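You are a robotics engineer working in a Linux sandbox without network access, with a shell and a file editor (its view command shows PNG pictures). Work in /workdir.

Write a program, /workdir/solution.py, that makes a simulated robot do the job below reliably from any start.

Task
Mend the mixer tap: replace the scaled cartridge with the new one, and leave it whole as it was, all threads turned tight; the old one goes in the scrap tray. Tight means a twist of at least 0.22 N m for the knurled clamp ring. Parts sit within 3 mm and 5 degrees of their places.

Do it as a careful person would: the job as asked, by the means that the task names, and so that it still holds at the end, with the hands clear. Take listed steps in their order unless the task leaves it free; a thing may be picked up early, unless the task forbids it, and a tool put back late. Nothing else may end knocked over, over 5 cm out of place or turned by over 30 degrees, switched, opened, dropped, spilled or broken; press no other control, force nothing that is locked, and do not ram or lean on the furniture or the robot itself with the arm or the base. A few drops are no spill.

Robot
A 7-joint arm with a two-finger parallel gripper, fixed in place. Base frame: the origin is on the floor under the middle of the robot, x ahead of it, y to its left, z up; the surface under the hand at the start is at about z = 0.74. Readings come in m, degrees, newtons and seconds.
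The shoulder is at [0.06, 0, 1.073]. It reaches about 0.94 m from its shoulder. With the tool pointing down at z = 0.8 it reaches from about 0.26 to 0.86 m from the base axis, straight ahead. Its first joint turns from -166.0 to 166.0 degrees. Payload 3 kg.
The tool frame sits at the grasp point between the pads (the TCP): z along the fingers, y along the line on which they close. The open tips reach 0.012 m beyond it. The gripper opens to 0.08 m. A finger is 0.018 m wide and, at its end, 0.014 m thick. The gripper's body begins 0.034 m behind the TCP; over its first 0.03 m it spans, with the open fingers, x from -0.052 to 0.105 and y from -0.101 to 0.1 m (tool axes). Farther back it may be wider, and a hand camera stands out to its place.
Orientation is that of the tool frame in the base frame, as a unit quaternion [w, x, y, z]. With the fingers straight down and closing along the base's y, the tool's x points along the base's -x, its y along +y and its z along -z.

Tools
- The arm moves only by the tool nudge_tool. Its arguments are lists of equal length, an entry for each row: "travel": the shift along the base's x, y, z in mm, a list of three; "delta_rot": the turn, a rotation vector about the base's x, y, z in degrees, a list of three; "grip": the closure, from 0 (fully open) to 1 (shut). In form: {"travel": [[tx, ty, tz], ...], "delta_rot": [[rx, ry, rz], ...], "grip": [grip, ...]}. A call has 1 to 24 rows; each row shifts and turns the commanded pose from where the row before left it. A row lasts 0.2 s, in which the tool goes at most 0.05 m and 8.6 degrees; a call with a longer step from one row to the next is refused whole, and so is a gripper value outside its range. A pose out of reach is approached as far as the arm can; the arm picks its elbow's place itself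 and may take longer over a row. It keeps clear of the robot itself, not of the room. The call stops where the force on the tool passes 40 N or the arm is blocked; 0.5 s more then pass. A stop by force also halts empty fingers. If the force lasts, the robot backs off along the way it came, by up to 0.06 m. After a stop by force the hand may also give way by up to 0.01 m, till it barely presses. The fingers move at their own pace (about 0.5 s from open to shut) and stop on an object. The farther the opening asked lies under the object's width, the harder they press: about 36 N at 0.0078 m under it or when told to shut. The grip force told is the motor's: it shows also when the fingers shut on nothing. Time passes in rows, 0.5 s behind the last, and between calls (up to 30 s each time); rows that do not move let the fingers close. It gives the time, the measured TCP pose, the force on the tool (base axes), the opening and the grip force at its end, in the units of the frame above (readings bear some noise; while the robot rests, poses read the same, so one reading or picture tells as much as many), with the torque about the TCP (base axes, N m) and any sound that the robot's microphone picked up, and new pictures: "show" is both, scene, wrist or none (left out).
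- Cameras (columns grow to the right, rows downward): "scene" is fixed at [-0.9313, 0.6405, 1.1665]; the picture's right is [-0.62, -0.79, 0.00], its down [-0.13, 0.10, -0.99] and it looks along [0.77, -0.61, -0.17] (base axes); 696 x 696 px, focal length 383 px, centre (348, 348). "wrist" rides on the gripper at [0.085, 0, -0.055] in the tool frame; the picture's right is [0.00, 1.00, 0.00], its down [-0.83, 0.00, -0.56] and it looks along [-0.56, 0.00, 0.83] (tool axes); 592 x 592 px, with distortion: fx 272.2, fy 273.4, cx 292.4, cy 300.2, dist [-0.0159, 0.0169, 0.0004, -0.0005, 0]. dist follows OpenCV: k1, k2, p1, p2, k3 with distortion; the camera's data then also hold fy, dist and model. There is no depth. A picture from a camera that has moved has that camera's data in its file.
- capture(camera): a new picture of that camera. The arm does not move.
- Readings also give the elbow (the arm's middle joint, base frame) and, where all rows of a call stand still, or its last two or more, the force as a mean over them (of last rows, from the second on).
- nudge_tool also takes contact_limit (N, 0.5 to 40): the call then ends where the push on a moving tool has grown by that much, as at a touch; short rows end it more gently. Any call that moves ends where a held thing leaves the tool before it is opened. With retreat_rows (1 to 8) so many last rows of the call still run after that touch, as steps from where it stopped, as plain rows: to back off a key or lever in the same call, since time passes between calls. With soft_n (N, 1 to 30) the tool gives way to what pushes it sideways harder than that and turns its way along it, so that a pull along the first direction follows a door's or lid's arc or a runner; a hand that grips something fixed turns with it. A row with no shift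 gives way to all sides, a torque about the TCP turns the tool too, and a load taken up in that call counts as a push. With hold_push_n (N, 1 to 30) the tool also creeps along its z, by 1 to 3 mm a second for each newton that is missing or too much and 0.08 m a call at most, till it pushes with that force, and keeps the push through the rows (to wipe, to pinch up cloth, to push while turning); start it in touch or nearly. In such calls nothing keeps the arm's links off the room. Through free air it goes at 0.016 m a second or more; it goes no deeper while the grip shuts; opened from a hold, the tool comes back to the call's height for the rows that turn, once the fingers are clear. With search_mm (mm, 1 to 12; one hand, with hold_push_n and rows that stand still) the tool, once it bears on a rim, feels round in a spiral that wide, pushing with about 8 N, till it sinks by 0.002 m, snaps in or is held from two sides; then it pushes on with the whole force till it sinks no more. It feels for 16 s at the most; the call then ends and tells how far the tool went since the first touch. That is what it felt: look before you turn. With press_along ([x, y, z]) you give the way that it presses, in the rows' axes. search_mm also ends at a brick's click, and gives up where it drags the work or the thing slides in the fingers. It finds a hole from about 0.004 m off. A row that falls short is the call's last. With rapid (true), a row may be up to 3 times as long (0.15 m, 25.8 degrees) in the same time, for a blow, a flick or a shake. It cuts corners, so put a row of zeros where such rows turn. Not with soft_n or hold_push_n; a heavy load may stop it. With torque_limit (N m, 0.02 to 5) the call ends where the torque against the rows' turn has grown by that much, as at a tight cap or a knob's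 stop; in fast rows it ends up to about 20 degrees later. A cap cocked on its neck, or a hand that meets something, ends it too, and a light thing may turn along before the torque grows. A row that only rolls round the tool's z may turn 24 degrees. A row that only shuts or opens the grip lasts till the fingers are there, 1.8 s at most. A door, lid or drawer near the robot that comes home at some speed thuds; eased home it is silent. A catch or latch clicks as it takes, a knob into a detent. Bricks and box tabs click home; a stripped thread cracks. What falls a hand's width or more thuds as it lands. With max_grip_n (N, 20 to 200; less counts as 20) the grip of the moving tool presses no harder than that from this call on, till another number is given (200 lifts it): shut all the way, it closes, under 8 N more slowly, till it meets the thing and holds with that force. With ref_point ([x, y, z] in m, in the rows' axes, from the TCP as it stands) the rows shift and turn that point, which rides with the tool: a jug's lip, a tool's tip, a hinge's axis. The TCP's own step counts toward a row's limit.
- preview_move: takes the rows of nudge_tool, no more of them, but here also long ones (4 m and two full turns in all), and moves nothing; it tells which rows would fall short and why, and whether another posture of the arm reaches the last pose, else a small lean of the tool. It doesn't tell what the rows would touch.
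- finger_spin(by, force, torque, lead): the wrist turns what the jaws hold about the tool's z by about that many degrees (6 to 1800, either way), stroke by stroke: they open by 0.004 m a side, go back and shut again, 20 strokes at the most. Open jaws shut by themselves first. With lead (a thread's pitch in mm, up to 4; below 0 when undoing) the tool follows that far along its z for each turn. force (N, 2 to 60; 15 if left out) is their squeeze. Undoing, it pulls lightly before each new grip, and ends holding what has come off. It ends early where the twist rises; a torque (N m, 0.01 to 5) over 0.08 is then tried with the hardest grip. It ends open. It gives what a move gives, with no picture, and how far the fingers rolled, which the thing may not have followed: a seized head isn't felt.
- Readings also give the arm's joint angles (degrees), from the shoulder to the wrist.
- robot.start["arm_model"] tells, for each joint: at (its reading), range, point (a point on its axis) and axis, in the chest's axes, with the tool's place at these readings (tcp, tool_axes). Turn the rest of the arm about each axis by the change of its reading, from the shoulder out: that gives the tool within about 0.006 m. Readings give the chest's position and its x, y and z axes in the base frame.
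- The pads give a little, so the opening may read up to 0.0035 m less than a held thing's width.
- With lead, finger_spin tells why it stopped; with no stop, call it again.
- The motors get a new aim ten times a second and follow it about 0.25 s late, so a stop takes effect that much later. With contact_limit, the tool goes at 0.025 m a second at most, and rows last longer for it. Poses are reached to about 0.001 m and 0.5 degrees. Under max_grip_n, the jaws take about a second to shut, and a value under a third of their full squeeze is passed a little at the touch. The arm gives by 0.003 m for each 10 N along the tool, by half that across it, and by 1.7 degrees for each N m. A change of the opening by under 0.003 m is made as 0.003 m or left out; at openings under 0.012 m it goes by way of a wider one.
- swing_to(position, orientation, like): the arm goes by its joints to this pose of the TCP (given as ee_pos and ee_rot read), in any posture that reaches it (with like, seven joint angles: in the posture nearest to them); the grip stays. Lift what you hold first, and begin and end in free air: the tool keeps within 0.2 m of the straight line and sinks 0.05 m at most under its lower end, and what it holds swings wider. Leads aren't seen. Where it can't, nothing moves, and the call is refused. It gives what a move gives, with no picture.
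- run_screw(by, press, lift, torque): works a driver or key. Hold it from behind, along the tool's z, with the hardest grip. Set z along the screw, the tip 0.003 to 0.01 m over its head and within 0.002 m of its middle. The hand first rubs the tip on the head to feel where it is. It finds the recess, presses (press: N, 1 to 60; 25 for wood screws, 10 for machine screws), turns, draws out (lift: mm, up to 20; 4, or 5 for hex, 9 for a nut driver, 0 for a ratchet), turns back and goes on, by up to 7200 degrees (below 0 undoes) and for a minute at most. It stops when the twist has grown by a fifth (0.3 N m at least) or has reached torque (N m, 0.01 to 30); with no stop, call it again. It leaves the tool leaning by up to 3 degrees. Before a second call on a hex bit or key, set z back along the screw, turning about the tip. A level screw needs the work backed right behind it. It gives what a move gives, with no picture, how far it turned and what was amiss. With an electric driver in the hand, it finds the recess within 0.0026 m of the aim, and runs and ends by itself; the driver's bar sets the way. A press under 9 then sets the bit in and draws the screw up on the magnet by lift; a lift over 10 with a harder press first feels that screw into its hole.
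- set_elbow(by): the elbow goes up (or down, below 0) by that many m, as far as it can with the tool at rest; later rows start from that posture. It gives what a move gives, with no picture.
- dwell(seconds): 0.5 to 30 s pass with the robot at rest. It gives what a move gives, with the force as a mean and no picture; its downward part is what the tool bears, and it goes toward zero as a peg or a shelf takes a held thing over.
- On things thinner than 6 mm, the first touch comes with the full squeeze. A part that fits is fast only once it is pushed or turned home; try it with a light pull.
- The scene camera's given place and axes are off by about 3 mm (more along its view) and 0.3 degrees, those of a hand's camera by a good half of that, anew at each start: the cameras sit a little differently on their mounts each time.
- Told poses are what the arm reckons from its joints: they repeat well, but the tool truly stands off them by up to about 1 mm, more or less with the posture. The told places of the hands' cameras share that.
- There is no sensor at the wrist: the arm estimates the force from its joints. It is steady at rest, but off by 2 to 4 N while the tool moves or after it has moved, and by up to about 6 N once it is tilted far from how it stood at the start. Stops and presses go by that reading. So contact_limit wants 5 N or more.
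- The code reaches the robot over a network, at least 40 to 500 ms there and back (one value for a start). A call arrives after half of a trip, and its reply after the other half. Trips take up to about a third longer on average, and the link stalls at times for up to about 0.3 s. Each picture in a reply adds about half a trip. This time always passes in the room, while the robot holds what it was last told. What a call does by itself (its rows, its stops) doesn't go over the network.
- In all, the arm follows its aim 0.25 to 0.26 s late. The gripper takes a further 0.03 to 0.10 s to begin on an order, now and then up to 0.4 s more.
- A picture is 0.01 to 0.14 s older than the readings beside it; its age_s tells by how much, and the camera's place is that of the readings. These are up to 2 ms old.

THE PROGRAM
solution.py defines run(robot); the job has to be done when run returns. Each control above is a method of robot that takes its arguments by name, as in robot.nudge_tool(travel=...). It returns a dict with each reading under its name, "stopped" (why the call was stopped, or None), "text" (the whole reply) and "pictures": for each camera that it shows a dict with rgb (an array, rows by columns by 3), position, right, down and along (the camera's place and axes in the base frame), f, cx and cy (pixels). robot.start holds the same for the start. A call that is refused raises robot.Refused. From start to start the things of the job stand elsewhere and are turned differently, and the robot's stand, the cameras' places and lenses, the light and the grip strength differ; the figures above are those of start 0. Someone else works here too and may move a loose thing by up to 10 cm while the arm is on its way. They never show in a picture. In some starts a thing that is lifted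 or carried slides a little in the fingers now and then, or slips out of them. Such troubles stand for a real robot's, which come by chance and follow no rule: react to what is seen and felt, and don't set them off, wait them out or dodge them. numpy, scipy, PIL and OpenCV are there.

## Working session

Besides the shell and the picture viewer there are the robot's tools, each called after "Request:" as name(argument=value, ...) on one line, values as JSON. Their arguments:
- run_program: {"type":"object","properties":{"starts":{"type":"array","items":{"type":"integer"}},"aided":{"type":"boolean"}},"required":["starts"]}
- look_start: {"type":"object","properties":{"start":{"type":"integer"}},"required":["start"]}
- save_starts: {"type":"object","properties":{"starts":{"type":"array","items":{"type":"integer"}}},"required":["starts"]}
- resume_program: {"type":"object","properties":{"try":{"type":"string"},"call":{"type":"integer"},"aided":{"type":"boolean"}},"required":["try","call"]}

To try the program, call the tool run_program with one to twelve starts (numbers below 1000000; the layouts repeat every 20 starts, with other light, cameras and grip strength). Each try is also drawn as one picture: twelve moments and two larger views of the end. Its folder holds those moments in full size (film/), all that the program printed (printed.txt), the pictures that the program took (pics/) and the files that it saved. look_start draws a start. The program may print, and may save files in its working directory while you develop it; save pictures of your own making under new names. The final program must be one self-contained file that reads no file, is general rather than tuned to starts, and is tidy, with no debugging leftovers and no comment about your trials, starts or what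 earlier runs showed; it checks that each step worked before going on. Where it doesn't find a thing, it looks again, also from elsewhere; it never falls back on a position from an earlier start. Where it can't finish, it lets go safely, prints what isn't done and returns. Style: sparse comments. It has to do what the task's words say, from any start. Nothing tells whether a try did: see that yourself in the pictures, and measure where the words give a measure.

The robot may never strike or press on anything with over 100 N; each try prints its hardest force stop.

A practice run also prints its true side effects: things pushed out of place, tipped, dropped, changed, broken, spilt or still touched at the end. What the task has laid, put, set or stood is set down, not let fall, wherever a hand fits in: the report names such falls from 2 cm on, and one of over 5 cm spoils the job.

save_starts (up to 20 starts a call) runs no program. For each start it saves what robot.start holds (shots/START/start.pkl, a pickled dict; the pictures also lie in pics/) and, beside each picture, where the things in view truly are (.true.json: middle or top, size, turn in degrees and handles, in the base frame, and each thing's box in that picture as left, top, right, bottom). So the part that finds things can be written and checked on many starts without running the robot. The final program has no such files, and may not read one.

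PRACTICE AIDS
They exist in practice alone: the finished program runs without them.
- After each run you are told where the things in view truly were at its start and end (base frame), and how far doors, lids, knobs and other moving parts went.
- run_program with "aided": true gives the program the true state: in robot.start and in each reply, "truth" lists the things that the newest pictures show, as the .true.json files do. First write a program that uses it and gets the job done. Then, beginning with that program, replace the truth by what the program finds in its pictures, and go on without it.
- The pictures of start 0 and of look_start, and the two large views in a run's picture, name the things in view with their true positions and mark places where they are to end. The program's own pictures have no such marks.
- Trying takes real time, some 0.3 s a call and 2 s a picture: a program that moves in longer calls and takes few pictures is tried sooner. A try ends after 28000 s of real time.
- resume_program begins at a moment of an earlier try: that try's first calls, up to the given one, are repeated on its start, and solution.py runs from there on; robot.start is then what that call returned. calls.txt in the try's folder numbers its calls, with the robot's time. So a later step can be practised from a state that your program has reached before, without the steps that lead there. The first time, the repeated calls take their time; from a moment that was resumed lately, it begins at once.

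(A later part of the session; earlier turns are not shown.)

```bash
cd /workdir && wc -l dev/sol.py && sed -n 1,420p dev/sol.py
```

```text
1462 dev/sol.py
"""Replaces the cartridge of a mixer tap.

Things are found by fitting wire models of them to the edges in the wrist camera's pictures.
A pose is [x, y, z, yaw, lean about x, lean about y] in metres and degrees. A part's origin is
the middle of its foot, and its x points away from its handle, rib or spout. The hand's origin
is the TCP, its z points up the fingers and its x away from the camera.
"""
import itertools
import math
from collections import namedtuple
from contextlib import suppress
from functools import partial

import cv2
import numpy as np
from scipy.spatial import cKDTree
from scipy.spatial.transform import Rotation as Rot

MM = 1e-3
X, Y, Z = np.eye(3)
TABLE = 0.74
CARRY = TABLE + 0.187
SHOULDER = np.array([0.06, 0.0])
OPENING = 0.08
FLIP = Rot.from_euler('y', 180, degrees=True)
ROLL_LOW, ROLL_HIGH = -185, 100
THREAD_LEAD = 1.5 * MM / 360


class Failure(Exception):
    """The job cannot go on."""


class Lost(Exception):
    """The part is not in the fingers."""


# ---------------------------------------------------------------- poses

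def wrap(angle):
    return (angle + 180) % 360 - 180


def unit(v):
    return v / np.linalg.norm(v, axis=-1, keepdims=True)


def turn(yaw):
    return Rot.from_euler('z', yaw, degrees=True)


def bearing(position):
    return math.degrees(math.atan2(position[1] - SHOULDER[1], position[0] - SHOULDER[0]))


def offset(x=0.0, y=0.0, z=0.0, yaw=0.0, roll=0.0, pitch=0.0):
    return np.array([x, y, z, yaw, roll, pitch])


def upright(position, z, yaw):
    return offset(position[0], position[1], z, yaw)


def attitude(pose):
    return Rot.from_rotvec([pose[4], pose[5], 0], degrees=True) * turn(pose[3])


def pose_of(position, rotation, near_yaw):
    up = rotation.apply(Z)
    lean = np.cross(Z, up)
    size = np.linalg.norm(lean)
    lean *= math.degrees(math.atan2(size, up[2])) / max(size, 1e-12)
    yaw = (Rot.from_rotvec(lean, degrees=True).inv() * rotation).as_rotvec(degrees=True)[2]
    return np.r_[position, near_yaw + wrap(yaw - near_yaw), lean[:2]]


def place(pose, points):
    return points @ attitude(pose).as_matrix().T + pose[:3]


def local(pose, points):
    return (points - pose[:3]) @ attitude(pose).as_matrix()


def compose(a, b):
    return pose_of(place(a, b[:3]), attitude(a) * attitude(b), a[3] + b[3])


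def inverse(pose):
    return pose_of(local(pose, np.zeros(3)), attitude(pose).inv(), -pose[3])


def lookout(heading):
    return upright(SHOULDER + 0.47 * turn(heading).apply(X)[:2], TABLE + 0.38, heading)


def apart(a, b):
    return math.hypot(a[0] - b[0], a[1] - b[1])


def lean_of(pose):
    return math.hypot(pose[4], pose[5])


def axis_of(pose):
    return attitude(pose).apply(Z)


def alike(a, b, degrees):
    return (attitude(a) * attitude(b).inv()).magnitude() < math.radians(degrees)


# ---------------------------------------------------------------- wire models, in mm

def circle(r, z, n=48, y=0.0):
    a = np.linspace(0, 2 * np.pi, n, endpoint=False)[:, None] + [0, 0.001]
    return np.stack([r * np.cos(a), y + r * np.sin(a), z + 0 * a], -1)


def line(a, b, n=12):
    t = np.linspace(0.08, 0.92, n)[:, None, None] + [[0], [0.001]]
    return np.array(a) * (1 - t) + np.array(b) * t


def mirrored(a, b, n=12):
    flip = np.array([1, -1, 1])
    return np.vstack([line(a, b, n), line(a * flip, b * flip, n)])


def rectangle(x0, x1, half, z, n=12):
    corners = [(x0, -half, z), (x1, -half, z), (x1, half, z), (x0, half, z)]
    return np.vstack([line(corners[i - 1], corners[i], n) for i in range(4)])


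class Shape:
    """Short pieces of a thing's edges, and the drums (r, z0, z1), less their bores, and blocks
    (x0, x1, half y, z0, z1) that can hide them. Outlined drums also show their sides; nothing
    under the floor is seen, and the underside only takes up room."""

    def __init__(self, wires, drums=(), blocks=(), outlined=(), bores=(), underside=(), floor=-1.0):
        self.wires, self.outlined, self.floor = np.vstack(wires), outlined, floor
        self.drums, self.blocks, self.bores = [*drums, *outlined], blocks, bores
        self.bulk = np.vstack([self.wires, *underside])[:, 0] * MM

    def above(self, floor):
        return Shape([self.wires], self.drums, self.blocks, self.outlined, self.bores, floor=floor)

    def points(self, pose):
        return place(pose, self.bulk)

    def hides(self, points, eye):
        rays = points[:, None] + unit(eye - points)[:, None] * np.geomspace(0.8, 170, 50)[:, None]
        x, y, z = np.moveaxis(rays, -1, 0)
        radius, solid = np.hypot(x, y), np.zeros(x.shape, bool)
        for r, z0, z1 in self.drums:
            solid |= (radius < r - 0.3) & (z > z0) & (z < z1 - 0.3)
        for r, z0, z1 in self.bores:
            solid &= (radius > r + 0.3) | (z < z0) | (z > z1)
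        for x0, x1, half, z0, z1 in self.blocks:
            solid |= (x > x0 + 0.3) & (x < x1) & (abs(y) < half - 0.3) & (z > z0) & (z < z1 - 0.3)
        return solid.any(1)

    def edges(self, pose, view):
        eye = local(pose, view.eye) / MM
        far, towards = math.hypot(eye[0], eye[1]), math.atan2(eye[1], eye[0])
        pieces = [self.wires]
        for (r, z0, z1), side in itertools.product(self.outlined, (-1, 1)):
            if far > 1.5 * r:
                a = towards + side * math.acos(r / far)
                x, y = r * math.cos(a), r * math.sin(a)
                pieces.append(line((x, y, z0), (x, y, z1), 8))
        pieces = np.vstack(pieces)
        p = pieces[:, 0]
        return pieces[(p[:, 2] > self.floor) & ~self.hides(p, eye) & view.shows(place(pose, p * MM))] * MM


PLATE_TOP = rectangle(-58.7, 55, 74.8, 14.9, 24)
PLATE_FRONT = line((-58.9, -74, 0), (-58.9, 74, 0), 24)
TAP_BLOCKS = [(-58, 55, 74.7, 0, 14), (-110, 0, 16, 35, 75)]
TAP_DRUMS = [(29, 15, 20), (25, 15, 107)]
HUB = np.vstack([circle(20, 22.85), circle(2.65, 24.45, 12, 4), circle(2.65, 24.45, 12, -4)])
HANDLE = np.vstack([mirrored((-25, 10.4, 18), (-92, 8, 28.5)), line((-92, -8, 28.5), (-92, 8, 28.5), 5)])
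TRAY_RIM = rectangle(-69, 69, 79, 30, 20)

STAND = Shape([PLATE_TOP, PLATE_FRONT], [*TAP_DRUMS, (24, 107, 128)], TAP_BLOCKS)
WHOLE_TAP = Shape([PLATE_TOP, PLATE_FRONT, HUB + 128 * Z, HANDLE + 128 * Z], [*TAP_DRUMS, (20, 107, 150)],
                  [*TAP_BLOCKS, (-55, 0, 9, 140, 145.5), (-91, -55, 7, 148, 150.5)])
COLUMN = Shape([circle(25, z, 24) for z in range(18, 109, 10)])
CROWN = Shape([circle(25, z, 24) for z in (118, 128, 139)])
SPOUT = Shape([rectangle(-108, -20, 14, z, 16) for z in (48, 60, 73)])
PLATE = Shape([rectangle(-58 + d, 55 - d, 75 - d, 15, 20) for d in range(0, 40, 9)])
LEAFLET_FOOT = line((0, -230, 0), (0, 230, 0), 60)
LEAFLET_RIM = Shape([LEAFLET_FOOT, mirrored((0, 210, 0), (96, 210, 265), 20)])
LEAFLET = Shape([line((0.36 * z, -250, z), (0.36 * z, 250, z), 40) for z in range(5, 270, 20)])
TRAY = Shape([TRAY_RIM])
SPARES_TRAY = Shape([rectangle(-64, 64, 64, 11, 20)])
FINGERTIPS = np.vstack([mirrored((x, 36, 0), (x, 60, 0)) for x in (-12, -6, 0, 6, 12)])
FOOTPRINT = np.vstack([circle(r, 0, 2 * r) for r in range(5, 62, 4)])
CARTRIDGE_RIMS = [circle(17.3, 29.5), circle(11.7, 50, 36), circle(11.7, 29.5, 24), circle(17.2, 2.1, 36)]
CARTRIDGE = Shape([*CARTRIDGE_RIMS, rectangle(-4.3, 4.3, 4.3, 67.6, 4), rectangle(-19.4, -12.6, 1.55, 29.7, 5),
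                   mirrored((-4.5, 4.5, 50), (-4.5, 4.5, 66), 6), mirrored((4.5, 4.5, 50), (4.5, 4.5, 66), 6),
                   mirrored((-19, 3.6, 3), (-19, 3.6, 29.5), 8)],
                  blocks=[(-4.5, 4.5, 4.5, 50, 67), (-19, 0, 3.6, 2, 29.5)],
                  outlined=[(17.2, 2, 29.5), (11.7, 29.5, 50)])

# A part in any attitude. core: its edges that are the same all round its axis; holds: heights on
# that axis, each with the width there (mm); blueness: the range of its colour.
Body = namedtuple('Body', 'core length holds blueness')
LEVER_BODY = Body(Shape([circle(20, 22.85), circle(21.6, 0), circle(5, 0, 16)], [(21.6, 0.3, 6), (20, 0.3, 22.8)]),
                  24, ((-1, 43), (4, 43), (12, 43), (19, 43)), (-0.4, 0.15))
SHROUD_BODY = Body(Shape([circle(22.5, 16), circle(9.7, 19, 36), circle(9.7, 16, 36), circle(23.9, 0), circle(21.3, 0)],
                         [(23.6, 0, 5), (16, 15, 19)], outlined=[(23, 0, 15.5)], bores=[(21.3, -1, 16.2), (9.7, 0, 20)]),
                   19, ((1, 46.5), (8, 46.5), (16, 46.5)), (-0.4, 0.15))
RING_BODY = Body(Shape([circle(20.45, 18), circle(12.3, 18.85, 36), circle(20.7, 6.7), circle(19, 0.8),
                        circle(13.2, 0.7, 36)], outlined=[(19, 1, 7), (20.4, 7, 18)], bores=[(12.7, -1, 20)]),
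                 19, ((2, 40), (11, 41), (18, 41)), (-3, -0.3))
CARTRIDGE_BODY = Body(Shape(CARTRIDGE_RIMS, outlined=[*CARTRIDGE.outlined, (5.4, 50, 68)]),
                      68, ((17, 35.5), (47, 24)), (0.12, 3))

# seat, poised: the foot's height over the bench when home and just before it meets the tap;
# sunk: how much of it is hidden when home (mm); grip: the TCP over its foot; push: N to put it home.
Part = namedtuple('Part', 'name shape body seat poised sunk grip width keyed push')
LEVER = Part('lever', Shape([HUB, HANDLE, circle(21.6, 0.3, 32), rectangle(-4.6, 4.6, 4.6, 0, 5)],
                            [(21.6, 0, 6), (20, 0, 22.8)], [(-55, 0, 9, 12, 17.5), (-91, -55, 7, 20, 22.5)],
                            underside=[HANDLE - 4 * Z]),
             LEVER_BODY, 0.128, 0.143, -1, 0.015, 0.043, True, 28)
SHROUD = Part('shroud', Shape([circle(22.5, 16.05), circle(9.7, 19.05, 36), circle(23.9, -0.15)],
                              [(23.6, 0, 5), (22.5, 0, 15.5)]),
              SHROUD_BODY, 0.108, 0.124, 5, 0.0145, 0.0465, False, 26)
RING = Part('clamp ring', Shape([circle(20.2, 18.45), circle(12.7, 18.85, 36), circle(20.7, 7.15), circle(19.3, 0.3)],
                                [(19.3, 0, 8), (20.2, 8, 18.4)]),
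            RING_BODY, 0.101, 0.125, 12, 0.021, 0.041, False, 0)
NEW = Part('new cartridge', CARTRIDGE, CARTRIDGE_BODY, 0.071, 0.112, 40, 0.051, 0.024, True, 12)
OLD = NEW._replace(name='old cartridge', body=CARTRIDGE_BODY._replace(blueness=(-0.6, 0.05)))


def middle_of(part, pose):
    return place(pose, part.body.length / 2 * MM * Z)


# ---------------------------------------------------------------- pictures

def sample(image, uv):
    flat = uv.reshape(-1, 2).astype(np.float32)
    grid = np.resize(flat, (len(flat) // 1024 + 1, 1024, 2))
    out = cv2.remap(image, grid, None, cv2.INTER_LINEAR)
    return out.reshape(-1, *image.shape[2:])[:len(flat)].reshape(*uv.shape[:-1], *image.shape[2:])


def gradients(colour):
    weighted = colour * np.float32([1, 2.5, 2.5])
    return cv2.Scharr(weighted, -1, 1, 0) / 32, cv2.Scharr(weighted, -1, 0, 1) / 32


class View:
    """A wrist picture. Its colours are log brightness, redness and blueness; the mount corrects
    the camera's told place by a shift and a turn in its own axes."""

    def __init__(self, picture, hand, width, mount):
        self.picture, self.hand = picture, hand
        self.focal = np.array([picture['f'], picture.get('fy', picture['f'])])
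        self.centre = np.array([picture['cx'], picture['cy']])
        self.dist = np.array(picture.get('dist', np.zeros(5)), float)
        self.set_mount(mount)
        smooth = cv2.GaussianBlur(picture['rgb'].astype(np.float32), (0, 0), 0.7)
        r, g, b = np.log(smooth + 12).transpose(2, 0, 1)
        self.colour = np.dstack([(r + g + b) / 3, cv2.GaussianBlur(np.dstack([r - g, b - g]), (0, 0), 0.7)])
        self.gx, self.gy = gradients(self.colour)
        self.edginess = np.linalg.norm(np.hypot(self.gx, self.gy), axis=-1)
        self.backdrop = np.median(self.colour[:len(r) // 2:4, ::4], (0, 1))
        self.open = np.pad(np.ones((r.shape[0] - 6, r.shape[1] - 6), np.uint8), 3)
        self.open[int(self.project(place(hand, np.array([-0.012, 0, 0.033])))[1]) - 3:] = 0
        pad = ((-0.001, -0.012), (0.015, -0.012), (-0.001, 0.007), (0.015, 0.007))
        link = ((0.008, 0.008), (0.015, -0.012), (0.012, 0.034), (0.034, 0.034))
        for side, outline in itertools.product((-1, 1), (pad, link)):
            finger = [(x, side * (width / 2 + y), z) for x in (-0.008, 0.009) for y, z in outline]
            self.cover(place(hand, np.array(finger)))

    def set_mount(self, mount):
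        axes = np.array([self.picture[k] for k in ('right', 'down', 'along')], float)
        self.mount = mount
        self.eye = self.picture['position'] + mount[:3] @ axes
        self.axes = Rot.from_rotvec(mount[3:], degrees=True).as_matrix() @ axes

    def cover(self, points, rim=1):
        if len(points):
            hull = cv2.convexHull(np.round(self.project(points)).astype(np.int32))
            cv2.polylines(cv2.fillConvexPoly(self.open, hull, 0), [hull], True, 0, rim)

    def project(self, points):
        q = (points - self.eye) @ self.axes.T
        x, y = np.moveaxis(np.clip(q[..., :2] / np.maximum(q[..., 2:], 1e-4), -2, 2), -1, 0)
        k1, k2, p1, p2 = self.dist[:4]
        r2 = x * x + y * y
        k = 1 + r2 * (k1 + r2 * k2)
        bent = [x * k + 2 * p1 * x * y + p2 * (r2 + 2 * x * x), y * k + 2 * p2 * x * y + p1 * (r2 + 2 * y * y)]
        return np.stack(bent, -1) * self.focal + self.centre

    def shows(self, points):
        return sample(self.open, self.project(points)) > 0

    def colour_at(self, pose, wire):
        return sample(self.colour, self.project(place(pose, wire[:, 0] * MM)))

    def match(self, pieces, reach):
        """For each piece of edge: the nearest clear edge within reach (px), its normal and a weight."""
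        uv, ahead = np.moveaxis(self.project(pieces), 1, 0)
        normal = unit(ahead - uv + 1e-12)[:, ::-1] * [1, -1]
        steps = np.arange(-reach - 1, reach + 1.01, 0.5)
        across = uv[:, None] + steps[:, None] * normal[:, None]
        gx, gy = sample(self.gx, across), sample(self.gy, across)
        nx, ny = normal.T[:, :, None, None]
        edge = np.maximum(np.linalg.norm(gx * nx + gy * ny, axis=-1) - np.linalg.norm(gx * ny - gy * nx, axis=-1), 0)
        before, mid, after = edge[:, :-2], edge[:, 1:-1], edge[:, 2:]
        peak = (mid >= before) & (mid > after)
        best = np.arange(len(uv)), (peak * mid / (mid + 0.04) * np.exp(-0.5 * (steps[1:-1] / reach) ** 2)).argmax(1)
        a, b, c = before[best], mid[best], after[best]
        shift = steps[1:-1][best[1]] + peak[best] * 0.25 * (a - c) / np.minimum(a - 2 * b + c, -1e-6)
        return uv + shift[:, None] * normal, normal, peak[best] * b ** 2 / (b ** 2 + 0.025 ** 2)


class Plan:
    """A view redrawn as one level of the room seen from above."""

    def __init__(self, view, centre, half, z, step):
        grid = np.arange(-half, half, step)
        x, y = np.meshgrid(centre[0] + grid, centre[1] + grid)
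        self.eye, self.step, self.points = view.eye, step, np.dstack([x, y, z + 0 * x])
        uv = view.project(self.points)
        self.colour = sample(view.colour, uv)
        self.seen = cv2.erode(sample(view.open, uv), np.ones((3, 3), np.uint8)).astype(np.float32)
        gx, gy = gradients(self.colour)
        xx, yy, xy = (gx * gx).sum(2), (gy * gy).sum(2), (gx * gy).sum(2)
        weight = self.seen / (xx + yy + 0.025 ** 2)
        self.flow = [cv2.GaussianBlur(part * weight, (0, 0), 0.8) for part in (xx - yy, 2 * xy)]

    def flatten(self, points):
        """Where the points appear on this level."""
        return self.eye + (points - self.eye) * (self.points[0, 0, 2] - self.eye[2]) / (points[..., 2:] - self.eye[2])

    def mean(self, image, wire, yaw=0.0, weights=1.0):
        """For every place: the mean of the image under the wire laid there."""
        cells = np.round(turn(yaw).apply(wire[:, 0])[:, :2] * MM / self.step).astype(int)
        half = abs(cells).max(initial=0)
        kernel = np.zeros((2 * half + 1, 2 * half + 1), np.float32)
        np.add.at(kernel, (cells[:, 1] + half, cells[:, 0] + half), weights / max(len(wire), 1))
        return cv2.filter2D(image.astype(np.float32), -1, kernel, borderType=cv2.BORDER_CONSTANT)

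    def echo(self, wire, yaw=0.0):
        """For every place: how well the edges there follow the wire."""
        dx, dy, _ = turn(yaw).apply(wire[:, 1] - wire[:, 0]).T
        twice = 2 * np.arctan2(dx, -dy)
        return self.mean(self.flow[0], wire, yaw, np.cos(twice)) + self.mean(self.flow[1], wire, yaw, np.sin(twice))

    def peaks(self, score, count, yaws=(0.0,)):
        """The poses on the bench with the best local maxima of score(yaw)."""
        scores = np.array([score(yaw) for yaw in yaws])
        best, found = scores.max(0), []
        for _ in range(count):
            i, j = np.unravel_index(best.argmax(), best.shape)
            found.append(upright(self.points[i, j], TABLE, yaws[scores[:, i, j].argmax()]))
            cv2.circle(best, (int(j), int(i)), 10, -1.0, -1)
        return found


def fit(views, shape, pose, slack, reaches=(4, 3, 2, 2), mount_slack=None):
    """Draws a shape onto the pictures' edges, held near the pose by slack (mm, degrees).
    Gives the new pose and the share of the shape's edges that were met."""
    slack = np.array(slack, float) * [MM, MM, MM, 1, 1, 1]
    u = np.zeros(6 if mount_slack is None else 12)
    for reach in reaches:
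        now = compose(pose, u[:6] * slack)
        seen = [(view, pieces) for view in views for pieces in [shape.edges(now, view)] if len(pieces) >= 25]
        if not seen:
            return pose, 0.0
        found = [view.match(place(now, pieces), reach) for view, pieces in seen]
        targets, normals, weights = map(np.concatenate, zip(*found))

        def misfit(u):
            if mount_slack is not None:
                for view in views:
                    view.set_mount(u[6:] * mount_slack)
            uv = [view.project(place(pose, place(u[:6] * slack, pieces[:, 0]))) for view, pieces in seen]
            return ((np.concatenate(uv) - targets) * normals).sum(1)

        miss, prior = misfit(u), np.eye(len(u))
        slope = np.array([(misfit(u + 1e-3 * e) - miss) / 1e-3 for e in prior]).T
        step = np.zeros(len(u))
        for _ in range(8):
            w = weights / (1 + ((miss + slope @ step) / max(0.5, reach / 4)) ** 2)
            step = -np.linalg.solve(slope.T @ (slope * w[:, None]) + prior, slope.T @ (w * miss) + u)
        u = u + step
    return compose(pose, u[:6] * slack), float(np.mean(weights * np.exp(-0.5 * misfit(u) ** 2)))


def best_fit(view, shape, seeds, slack, reaches=(4, 3, 2, 2)):
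    results = [fit([view], shape, seed, slack, reaches) for seed in seeds]
    return max(results, key=lambda result: result[1], default=(None, 0.0))


def around(pose, x=0.0, y=0.0, z=0.0, yaw=0.0, pitch=0.0):
    """The pose, and poses that far (mm, degrees) off it each way."""
    steps = np.diag([x * MM, y * MM, z * MM, yaw, 0, pitch])
    return [pose] + [compose(pose, sign * step) for step in steps if step.any() for sign in (-1, 1)]


# ---------------------------------------------------------------- finding things

def spot_tap(view, shape, least):
    plan = Plan(view, place(view.hand, 0.1 * X), 0.5, TABLE + 0.015, 3 * MM)
    inner, outer = rectangle(-48, 45, 65, 0), rectangle(-70, 66, 86, 0)
    blue = np.clip(plan.colour[..., 2], -0.05, 0.2) * plan.seen

    def score(yaw):
        return plan.echo(PLATE_TOP, yaw) + 3 * (plan.mean(blue, inner, yaw) - plan.mean(blue, outer, yaw))

    seeds = [compose(p, offset(x, yaw=yaw)) for p in plan.peaks(score, 6, np.arange(0, 180, 4.0))
             for x, yaw in ((0, 0), (-0.004, 180))]
    seeds = [seed for seed in seeds if view.shows(shape.points(seed)).mean() > 0.8]
    pose, support = best_fit(view, shape, seeds, (4, 4, 0, 3, 0, 0))
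```

```bash
cd /workdir && sed -n 420,900p dev/sol.py
```

```text
    pose, support = best_fit(view, shape, seeds, (4, 4, 0, 3, 0, 0))
    return pose if support > least else None


def spot_tray(view, centre, half):
    plan = Plan(view, centre, half, TABLE + 0.03, 3 * MM)
    red = (plan.colour[..., 1] > 0.5) * plan.seen
    inner, outer = rectangle(-55, 55, 65, 0), rectangle(-90, 90, 100, 0)

    def score(yaw):
        return plan.echo(TRAY_RIM, yaw) + plan.mean(red, inner, yaw) - plan.mean(red, outer, yaw)

    pose, support = fit([view], TRAY, plan.peaks(score, 1, np.arange(0, 180, 4.0))[0], (4, 4, 0, 3, 0, 0))
    return pose if support > 0.3 and np.mean(view.colour_at(pose, inner + 10 * Z)[:, 1] > 0.5) > 0.45 else None


def spot_spares_tray(view, centre):
    plan = Plan(view, centre, 0.28, TABLE + 0.011, 3 * MM)
    brown = np.clip(plan.colour[..., 1] - view.backdrop[1], 0, 0.2) * (plan.colour[..., 1] < 0.5) * plan.seen
    inner, outer = rectangle(-55, 55, 55, 0), rectangle(-75, 75, 75, 0)

    def score(yaw):
        return plan.echo(SPARES_TRAY.wires, yaw) + 3 * (plan.mean(brown, inner, yaw) - plan.mean(brown, outer, yaw))

    pose, support = best_fit(view, SPARES_TRAY, plan.peaks(score, 1, np.arange(0, 90, 3.0)), (4, 4, 0, 3, 0, 0))
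    return pose if support > 0.3 else None


def spot_leaflet(views, tap):
    """The middle of the front foot of the leaflet that stands near the tap, or None."""
    plans = [Plan(view, tap, 0.45, TABLE, 3 * MM) for view in views]
    paper = [np.clip(plan.colour[..., 1] - view.backdrop[1], 0, 0.2) * plan.seen for plan, view in zip(plans, views)]
    inner, outer = LEAFLET_FOOT + 8 * X, np.vstack([LEAFLET_FOOT - 8 * X, mirrored((0, 235, 0), (25, 240, 0))])

    def score(yaw):
        return sum(plan.echo(LEAFLET_FOOT, yaw) + 3 * (plan.mean(pale, inner, yaw) - plan.mean(pale, outer, yaw))
                   for plan, pale in zip(plans, paper))

    seeds = [seed for peak in plans[0].peaks(score, 2, tap[3] + np.arange(-44, 45, 2.0)) for seed in around(peak, y=20)]
    pose, support = max((fit(views, LEAFLET_RIM, seed, (4, 15, 0, 2, 0, 0), (8, 6, 4, 2)) for seed in seeds),
                        key=lambda result: result[1])
    return pose if support > 0.3 else None


def looks_like(view, part, pose):
    if part is LEVER:
        red, blue = (np.median(view.colour_at(pose, circle(1, 24.5, 8, y)), 0) for y in (4, -4))
        return red[1] - blue[1] + blue[2] - red[2] > 0.15
    if part.shape is CARTRIDGE:
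        return (np.median(view.colour_at(pose, circle(9, 50))[:, 2]) > 0.12) == (part is NEW)
    top, hole = (view.colour_at(pose, circle(r, 18.5)) for r in (16, 6))
    brass, glare = top[:, 2] < -0.3, top[:, 0] > 5.4
    if part is RING:
        return np.mean(brass | glare) > 0.5
    return np.mean(brass) < 0.5 and np.median(top[:, 0]) - np.median(hole[:, 0]) > 0.15


def handle_met(view, hub, reach):
    """The share of the handle's edges in sight that are met, for every second degree round the lever's hub."""
    handles = [place(compose(hub, offset(yaw=yaw)), HANDLE * MM) for yaw in range(0, 360, 2)]
    met, shown = np.array([(view.match(handle, reach)[2], view.shows(handle[:, 0])) for handle in handles]).swapaxes(0, 1)
    return (met * shown).mean(1) / np.maximum(shown.mean(1), 0.6)


def key_yaw(view, part, pose):
    """The yaw that the lever's handle or the cartridge's white mark gives, or None."""
    if part is LEVER:
        met = handle_met(view, pose, 1)
        return pose[3] + 2 * met.argmax() if met.max() > 0.35 else None
    track = circle(15, 29.6, 120)
    grey, red, blue = view.colour_at(pose, track).T
    white = grey / 2 + red - blue
    white -= (np.roll(white, 5) + np.roll(white, -5)) / 2
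    white[CARTRIDGE.hides(track[:, 0] * [0.9, 0.9, 1], local(pose, view.eye) / MM)] = 0
    return pose[3] + 3 * white.argmax() - 180 if white.max() > 0.25 else None


def spot_part(view, part, centre, half):
    """The pose of a part that stands on the bench or in a tray near the centre, or None."""
    if part is NEW:
        plan = Plan(view, centre, half, TABLE + 0.045, MM)
        blue = np.clip(plan.colour[..., 2], 0.1, 0.3) * 5 * plan.seen
        score = plan.mean(blue, circle(10, 0)) - plan.mean(blue, circle(32, 0))
    else:
        z, *radii = {LEVER: (23, 20), SHROUD: (18, 22.5, 9.7), RING: (18, 20.2, 12.7), OLD: (50, 11.7)}[part]
        plan = Plan(view, centre, half, TABLE + z * MM, MM)
        score = plan.echo(np.vstack([circle(r, 0, 90) for r in radii]))
    slack, found = (3, 3, 3, 5 * part.keyed, 0, 0), []
    for pose in plan.peaks(lambda yaw: score, 5):
        if part.shape is CARTRIDGE:
            pose = best_fit(view, part.shape, around(pose, 4, 4), slack)[0]
        yaw = key_yaw(view, part, pose) if part.keyed else 0.0
        seeds = around(upright(pose, pose[2], yaw or 0.0), z=4, yaw=5 * part.keyed)
        pose, support = best_fit(view, part.shape, seeds, slack)
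        if support > 0.4 and pose[2] > TABLE - 0.008 and looks_like(view, part, pose):
            found.append((support, pose))
    return max(found, key=lambda entry: entry[0])[1] if found else None


def refit(view, part, pose):
    """The pose of a part that is still about where it was, or None."""
    seeds = around(pose, 3, 3, 4, 5 * part.keyed)
    pose, support = best_fit(view, part.shape, seeds, (3, 3, 3, 4 * part.keyed, 0, 0))
    return pose if support > 0.45 else None


def clutter(view, pose, wire):
    """The share of the wire's points on the bench that show an edge or a colour other than the bench's."""
    points = place(pose, wire[:, 0] * MM)
    uv = view.project(points[view.shows(points)])
    if not len(uv):
        return 0.0
    tint = np.linalg.norm(sample(view.colour, uv)[:, 1:] - view.backdrop[1:], axis=-1)
    return float(np.mean((sample(view.edginess, uv) > 0.07) | (tint > 0.17)))


def spot_changes(views, earlier, tap):
    """The places on the bench, the plate or the spout that show the most new edges."""
    grid = np.mgrid[-0.28:0.17:0.005, -0.45:0.45:0.005, 0.015:0.1:0.02].reshape(3, -1).T
    x, y, z = grid.T
    places = place(tap, grid[(z < 0.02) | (abs(y) < 0.02) & (abs(x + 0.065) < 0.045) & (z > 0.07)])
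    maps, found = [], []
    for view, before in zip(views, earlier):
        fresh = np.clip(25 * (view.edginess - 1.3 * cv2.dilate(before.edginess, np.ones((5, 5)))) - 0.5, 0, 1)
        maps.append((np.sqrt(cv2.GaussianBlur(fresh * view.open, (0, 0), 9)), view.project(places)))
    for _ in range(4):
        best = sum(sample(fresh, uv) for fresh, uv in maps).argmax()
        found.append(places[best])
        for fresh, uv in maps:
            cv2.circle(fresh, tuple(uv[best].astype(int).tolist()), 32, 0.0, -1)
    return found


def rough_poses(views, body, centre, span):
    """The likeliest poses of a body near the centre, over all directions of its axis."""
    places = centre + np.mgrid[-span:span:0.002, -span:span:0.002, -0.024:0.025:0.002].reshape(3, -1).T
    places = places[places[:, 2] > TABLE + 0.005]
    plans = [Plan(view, centre, span + 0.055, centre[2], 1.2 * MM) for view in views]
    cells = [(plan.flatten(places) - plan.points[0, 0])[:, :2] / plan.step for plan in plans]
    ranked, count = [], 300
    for k in np.arange(count) + 0.5:
        lean = math.degrees(math.acos(1 - 2 * k / count)) * turn(137.508 * k).apply(X)
        pose = compose(np.r_[centre, 0, lean[:2]], offset(z=-body.length / 2 * MM))
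        wires = [plan.flatten(place(pose, body.core.edges(pose, view))) - centre for plan, view in zip(plans, views)]
        score = sum(sample(plan.echo(wire / MM), uv) for plan, wire, uv in zip(plans, wires, cells))
        ranked.append((score.max(), pose + offset(*(places[score.argmax()] - centre))))
    poses = []
    for _, pose in sorted(ranked, key=lambda entry: -entry[0]):
        if all(axis_of(pose) @ axis_of(other) < 0.95 for other in poses):
            poses.append(pose)
            if len(poses) == 8:
                return poses


def spot_fallen(views, part, centre, top):
    """The pose of a part that lies near the centre in any attitude, and the share of its edges that were met;
    top is the middle of the tap's top."""
    body, results = part.body, [(None, 0.0)]
    poses = rough_poses(views, body, centre, 0.08 if part is LEVER else 0.034)
    poses += [compose(pose, offset(z=body.length * MM, roll=179)) for pose in poses[:3]]
    if part.shape is CARTRIDGE:
        poses += rough_poses(views, body, centre + 0.027 * Z, 0.034)
    for seed in poses:
        pose, support = fit(views, body.core, seed, (3, 3, 3, 0, 6, 6), (4, 3, 3, 2, 2))
        if part is LEVER:
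            yaw = 2 * sum(handle_met(view, pose, 2) for view in views).argmax()
            pose, support = fit(views, part.shape, compose(pose, offset(yaw=yaw)), (3, 3, 3, 5, 6, 6))
        blueness = np.median([np.median(view.colour_at(pose, circle(16, 10))[:, 2]) for view in views])
        middle, lowest = middle_of(part, pose), part.shape.points(pose)[:, 2].min()
        buried = lowest < TABLE - 0.007 or apart(middle, top) < 0.028 and middle[2] < top[2]
        if body.blueness[0] < blueness < body.blueness[1] and not buried:
            # Seen from below, the ring nearly passes for an upright one.
            results.append((pose, support - 0.04 * (part is RING) * axis_of(pose)[2]))
    return max(results, key=lambda result: result[1])


# ---------------------------------------------------------------- room for the hand

# The palm, the camera's bracket and the wrist: x0, x1, half y, z0.
HAND_BLOCKS = [(-0.034, 0.034, 0.103, 0.035), (-0.108, 0.053, 0.025, 0.041), (-0.062, 0.062, 0.062, 0.1)]


def clearance(hand, points, opening=OPENING, inner=-1.0):
    """How near the points come to the hand on its way in along the fingers; inner is the half width
    that is left free between them."""
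    x, y, z = local(hand, points).T
    blocks = [[np.maximum(x0 - x, x - x1), abs(y) - half, z0 - z] for x0, x1, half, z0 in HAND_BLOCKS]
    outer = opening / 2 + 0.015 + 0.65 * np.clip(z - 0.005, 0, 0.03)
    fingers = [abs(x) - 0.0095, np.maximum(abs(y) - outer, inner - abs(y)), -0.0125 - z]
    gaps = np.array([*blocks, fingers])
    forearm = np.linalg.norm(points - place(hand, 0.21 * Z) - 0.06 * Z, axis=1).min() - 0.125
    return min((np.linalg.norm(np.maximum(gaps, 0), axis=1) + np.minimum(gaps.max(1), 0)).min(), forearm)


def hand_corners(opening):
    corners = [(0.052, 0.025, 0.044), (-0.098, 0.02, 0.048), (-0.105, 0.02, 0.06), (0.028, 0.101, 0.04),
               (-0.028, 0.101, 0.04), (0.009, opening / 2 + 0.014, -0.0125), (-0.009, opening / 2 + 0.014, -0.0125)]
    return np.vstack([corners, corners * np.array([1, -1, 1])])


def ground_clearance(hand, opening):
    return place(hand, hand_corners(opening))[:, 2].min() - TABLE


def room_for(hand, points, opening, inner=-1.0):
    """The clearance of a hand that comes straight down, or down and then in along its fingers."""
    way_in = [compose(hand, offset(z=0.04)) + offset(z=rise) for rise in (0.02, 0.05, 0.09)]
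    return min(clearance(step, points, opening, inner) for step in [hand, hand + offset(z=0.02), *way_in])


def opening_for(width):
    return min(width + 0.012, OPENING)


def grasps(body, pose):
    """Poses of the hand across or along a body's axis, each with the width that it closes on."""
    holds = [(offset(z=z * MM, yaw=yaw), width) for z, width in body.holds for yaw in range(0, 360, 15)]
    holds += [(offset(z=body.length / 2 * MM, roll=roll), body.length) for roll in (-90, 90)]
    for (hold, width), pitch in itertools.product(holds, range(-178, 180, 5)):
        hand = compose(pose, compose(hold, offset(pitch=pitch)))
        if lean_of(hand) < 62:
            for back in (0, 0.005):
                yield compose(hand, offset(z=back)), width * MM


def touches(spot):
    """Poses of the shut hand with its lowest edge at the spot."""
    for yaw, pitch in itertools.product(range(0, 360, 15), (-42, -25, 0, 25, 42, 53, 62)):
        hand = compose(offset(yaw=yaw), offset(pitch=pitch))
        yield hand + offset(*(spot - place(hand, np.array([0.009 * np.sign(pitch), 0, -0.0125]))))


LEANS = [offset(roll=roll, pitch=pitch) for roll in range(-20, 21, 4) for pitch in range(-50, 67, 2)
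         if math.hypot(roll, pitch) < 67]
UPS = np.array([local(lean, Z) for lean in LEANS])


def best_release(part, held, width):
    """The hand that leaves a held part over the origin, upright or else flat on its side; and its cost."""
    tilt = np.degrees(np.arccos(np.clip(UPS @ axis_of(held), -1, 1)))
    heights = UPS @ part.shape.points(held).T
    foot, top = heights.min(1), heights.max(1)
    fall = np.maximum(foot - (UPS @ hand_corners(opening_for(width)).T).min(1) + 0.0015, 0)
    rights_itself = tilt < math.degrees(math.atan2(part.body.holds[0][1], part.body.length)) - 12
    lying = 40 + 2 * abs(tilt - 90) + 1500 * (top - foot)
    cost = np.where(rights_itself, tilt, lying) + 2500 * fall + 10 * (1 - UPS[:, 2])
    best = cost.argmin()
    left = compose(LEANS[best], held)
    hand = LEANS[best] - offset(*middle_of(part, left)[:2], foot[best] - fall[best])
    x, y, _ = attitude(left).apply(X)
    return compose(offset(yaw=-math.degrees(math.atan2(y, x))), hand), cost[best]


# ---------------------------------------------------------------- the arm

class Arm:
    def __init__(self, robot):
        self.robot, self.grip, self.mount = robot, 0.0, np.zeros(6)
        self.snapped = False
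        self.note(robot.start)

    def note(self, reply):
        w, x, y, z = reply['ee_rot']
        position = np.array(reply['ee_pos'], float)
        forearm, bend, self.roll = reply['joint angles'][4:]
        self.reply, self.width = reply, reply['grip_width']
        near_yaw = bearing(position) - self.roll - forearm * math.cos(math.radians(bend))
        self.pose = pose_of(position, Rot.from_quat([x, y, z, w]) * FLIP, near_yaw)
        self.snapped |= 'snap' in str(reply.get('heard'))

    def rows(self, travel, turns, **options):
        """Runs the rows; False if they were stopped."""
        for i in range(0, len(travel), 24):
            shifts = (np.array(travel[i:i + 24]) / MM).tolist()
            self.note(self.robot.nudge_tool(travel=shifts, delta_rot=np.array(turns[i:i + 24]).tolist(),
                                            grip=[self.grip] * len(shifts), **options))
            if 'left the tool' in str(self.reply['stopped']):
                raise Lost
            if self.reply['stopped']:
                return False
        return True

    def still(self, count=1, **options):
        return self.rows(np.zeros((count, 3)), np.zeros((count, 3)), **options)

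    def look(self):
        self.still(show='wrist')
        return View(self.reply['pictures']['wrist'], self.pose, self.width, self.mount)

    def set_grip(self, grip):
        self.grip = grip
        self.still()

    def steps(self, poses):
        turns = [(attitude(b) * attitude(a).inv()).as_rotvec(degrees=True) for a, b in zip(poses, poses[1:])]
        return np.diff(np.array(poses)[:, :3], axis=0), np.array(turns)

    @staticmethod
    def between(start, goal, step):
        change = goal - start
        count = math.ceil(max(np.linalg.norm(change[:3]) / step, np.linalg.norm(change[3:]) / 7, 1))
        return np.linspace(start, goal, count + 1)

    def go(self, goal, step=0.035, **options):
        return self.rows(*self.steps(self.between(self.pose, self.unwound(goal), step)), **options)

    def lift(self, by, step=0.02):
        count = math.ceil(abs(by) / step)
        return self.rows([Z * by / count] * count, np.zeros((count, 3)))

    def route(self, goal):
        """Up, across and down; a leaning hand needs more headroom."""
        height = CARRY + 0.0015 * max(lean_of(self.pose) - 25, lean_of(goal) - 25, 0)
        up, over = (pose + offset(z=max(height - pose[2], 0)) for pose in (self.pose, self.unwound(goal)))
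        return [*self.between(up, over, 0.035), self.unwound(goal)]

    def follow(self, way):
        """Goes straight up to the first pose, along the way, and straight down to the last."""
        if way[0][2] - self.pose[2] > 0.005:
            self.lift(way[0][2] - self.pose[2])
        across = [*self.between(self.pose, way[1], 0.045), *way[2:-1]]
        if not (self.rows(*self.steps(across)) and (way[-2][2] == way[-1][2] or self.go(way[-1], 0.02))):
            raise Failure('something is in the way of the hand')

    def cross(self, goal):
        self.follow(self.route(goal))

    def rise(self):
        by = self.route(self.pose)[0][2] - self.pose[2]
        if by > 0.005:
            self.lift(by)

    def straighten(self):
        """Takes a contorted arm back to its usual posture, high over the bench."""
        _, _, upper_arm, _, forearm, _, _ = self.reply['joint angles']
        if max(abs(upper_arm), abs(forearm)) > 75:
            goal = lookout(bearing(self.pose))
            self.lift(goal[2] - self.pose[2], 0.035)
            self.go(goal)
            x, y, z, w = (attitude(goal) * FLIP).as_quat()
            with suppress(self.robot.Refused):
                self.note(self.robot.swing_to(position=goal[:3].tolist(), orientation=[w, x, y, z],
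                                              like=[goal[3], 0, 0, 115, 0, 65, 0]))

    def twist(self, by, lead=0.0, step=12, **options):
        count = max(math.ceil(abs(by) / step), 1)
        return self.rows([Z * by * lead / count] * count, [Z * by / count] * count, **options)

    def press(self, force, count, **options):
        self.still(count, hold_push_n=force, press_along=[0, 0, -1], **options)

    def reaches(self, way):
        travel, turns = self.steps([self.pose, *way[:-3:len(way) // 8 + 1], *way[-3:]])
        reply = self.robot.preview_move(travel=(travel / MM).tolist(), delta_rot=turns.tolist(),
                                        grip=[self.grip] * len(travel))
        return 'would fall short' not in reply

    @staticmethod
    def unwound(pose):
        """The same pose, with its yaw counted so that the wrist is nearest the middle of its range."""
        middle = bearing(pose) - (ROLL_LOW + ROLL_HIGH) / 2
        return pose + offset(yaw=middle + wrap(pose[3] - middle) - pose[3])


# ---------------------------------------------------------------- the job

class Job:
    def __init__(self, robot):
        self.arm = Arm(robot)
        self.tap = self.tray = self.leaflet = self.first_views = None
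        self.fitted, self.loose = [OLD, RING, SHROUD, LEVER], {}
        self.part = self.held = self.span = None

    # ------------------------------------------------------------ looking

    def find_tap(self):
        arm, first = self.arm, bearing(self.arm.pose)
        for swing in (None, 0, 45, 0, -45, -90, -45, 0, 45, 90):
            if swing is not None:
                arm.cross(lookout(np.clip(first + swing, -150, 150)))
            guess = spot_tap(arm.look(), WHOLE_TAP, 0.5)
            if guess is not None and 0.4 < apart(guess, SHOULDER) < 0.85:
                arm.cross(compose(upright(guess, TABLE, bearing(guess)), offset(-0.16, z=0.37)))
                self.tap = spot_tap(arm.look(), WHOLE_TAP, 0.6)
                if self.tap is not None:
                    return
        raise Failure('the tap was not found')

    def calibrate(self):
        """Finds the tap's axis and the camera's true place together, from views all round."""
        views = []
        for roll, height in ((70, 0.21), (-15, 0.26), (-100, 0.21), (-180, 0.23), (-25, 0.19)):
            self.arm.cross(upright(self.tap, TABLE + height, bearing(self.tap) - roll))
            views.append(self.arm.look())
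        self.tap, support = fit(views, WHOLE_TAP, self.tap, (3, 3, 1, 2, 0, 0), (8, 6, 4, 3, 2, 2),
                                np.array([2 * MM] * 3 + [0.25] * 3))
        if support < 0.5:
            raise Failure('the tap could not be measured')
        self.arm.mount = views[0].mount

    def look_from(self, x, y, height=0.31):
        self.arm.cross(compose(self.tap, offset(x, y, height)))
        return self.look()

    def look(self):
        """Takes a picture; a held part is measured in it and then left out of it."""
        view = self.arm.look()
        if self.part is not None:
            self.measure_held(view)
            view.cover(self.part.shape.points(compose(view.hand, self.held)))
        return view

    def search(self, name, spot, side):
        for x, y in ((-0.16, 0.15), (-0.2, -0.15), (-0.27, 0.1), (-0.1, 0.3), (-0.12, -0.2), (-0.04, 0)):
            pose = spot(self.look_from(x, y * side))
            if pose is not None:
                return pose
        raise Failure(f'the {name} was not found')

    def find_tray(self):
        self.tray = self.search('scrap tray', lambda view: spot_tray(view, self.tap, 0.5), -1)

    def check_tray(self):
        self.arm.rise()
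        self.tray = spot_tray(self.look(), self.tray, 0.25)
        if self.tray is None:
            self.find_tray()

    def find_spare(self):
        self.loose[NEW] = self.search(NEW.name, lambda view: spot_part(view, NEW, view.eye, 0.33), 1)

    def overview(self):
        return [self.look_from(-0.11, y) for y in (0.15, -0.15)]

    def survey(self, part, centre):
        """Looks at a place from four sides for the part, in any attitude."""
        self.arm.straighten()
        views = []
        for roll in (90, 0, -90, -180):
            hand = compose(upright(centre, max(CARRY + 0.01, centre[2] + 0.1), bearing(centre) - roll), offset(-0.06))
            self.arm.cross(self.easiest(hand + offset(z=rise) for rise in (0, 0.05, 0.1)))
            views.append(self.arm.look())
            for solid in (COLUMN, SPOUT):
                points = solid.points(self.tap)
                views[-1].cover(points[points[:, 2] > centre[2] + 0.02])
        height = 0.127 if SHROUD in self.fitted else 0.118 if RING in self.fitted else 0.108
        return spot_fallen(views, part, centre, place(self.tap, height * Z))

    def find_fallen(self, part):
        def places():
            if part in self.loose:
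                yield middle_of(part, self.loose[part])
            views = self.overview()
            known = [(other.shape, pose) for other, pose in self.loose.items() if other is not part]
            for view, (shape, pose) in itertools.product(views, [(CROWN, self.tap), *known]):
                view.cover(shape.points(pose), 24)
            changes = spot_changes(views, self.first_views, self.tap)
            yield from [changes[0], place(self.tap, 0.125 * Z), *changes[1:]]

        doubtful = []
        for centre in places():
            pose, support = self.survey(part, centre)
            # On its side, the shroud mirrors the bench and shows fewer edges.
            if support > 0.48 or support > 0.39 and part is SHROUD and abs(lean_of(pose) - 90) < 8:
                return pose
            if support > 0.3:
                doubtful.append((support, middle_of(part, pose)))
        for _, centre in sorted(doubtful, key=lambda entry: -entry[0])[:3]:
            pose, support = self.survey(part, centre)
            if support > 0.41:
                return pose
        raise Failure(f'the {part.name} was not found')

    def locate(self, part):
        """Looks straight down on a loose part, and gives that view."""
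        self.arm.straighten()
        for attempt in range(5):
            last = self.loose[part]
            ahead = offset(0.075 - 0.015 * attempt)
            hands = [compose(upright(last, CARRY + 0.02, self.tap[3] + yaw), ahead) for yaw in range(0, 360, 30)]
            self.arm.cross(self.easiest(hands))
```

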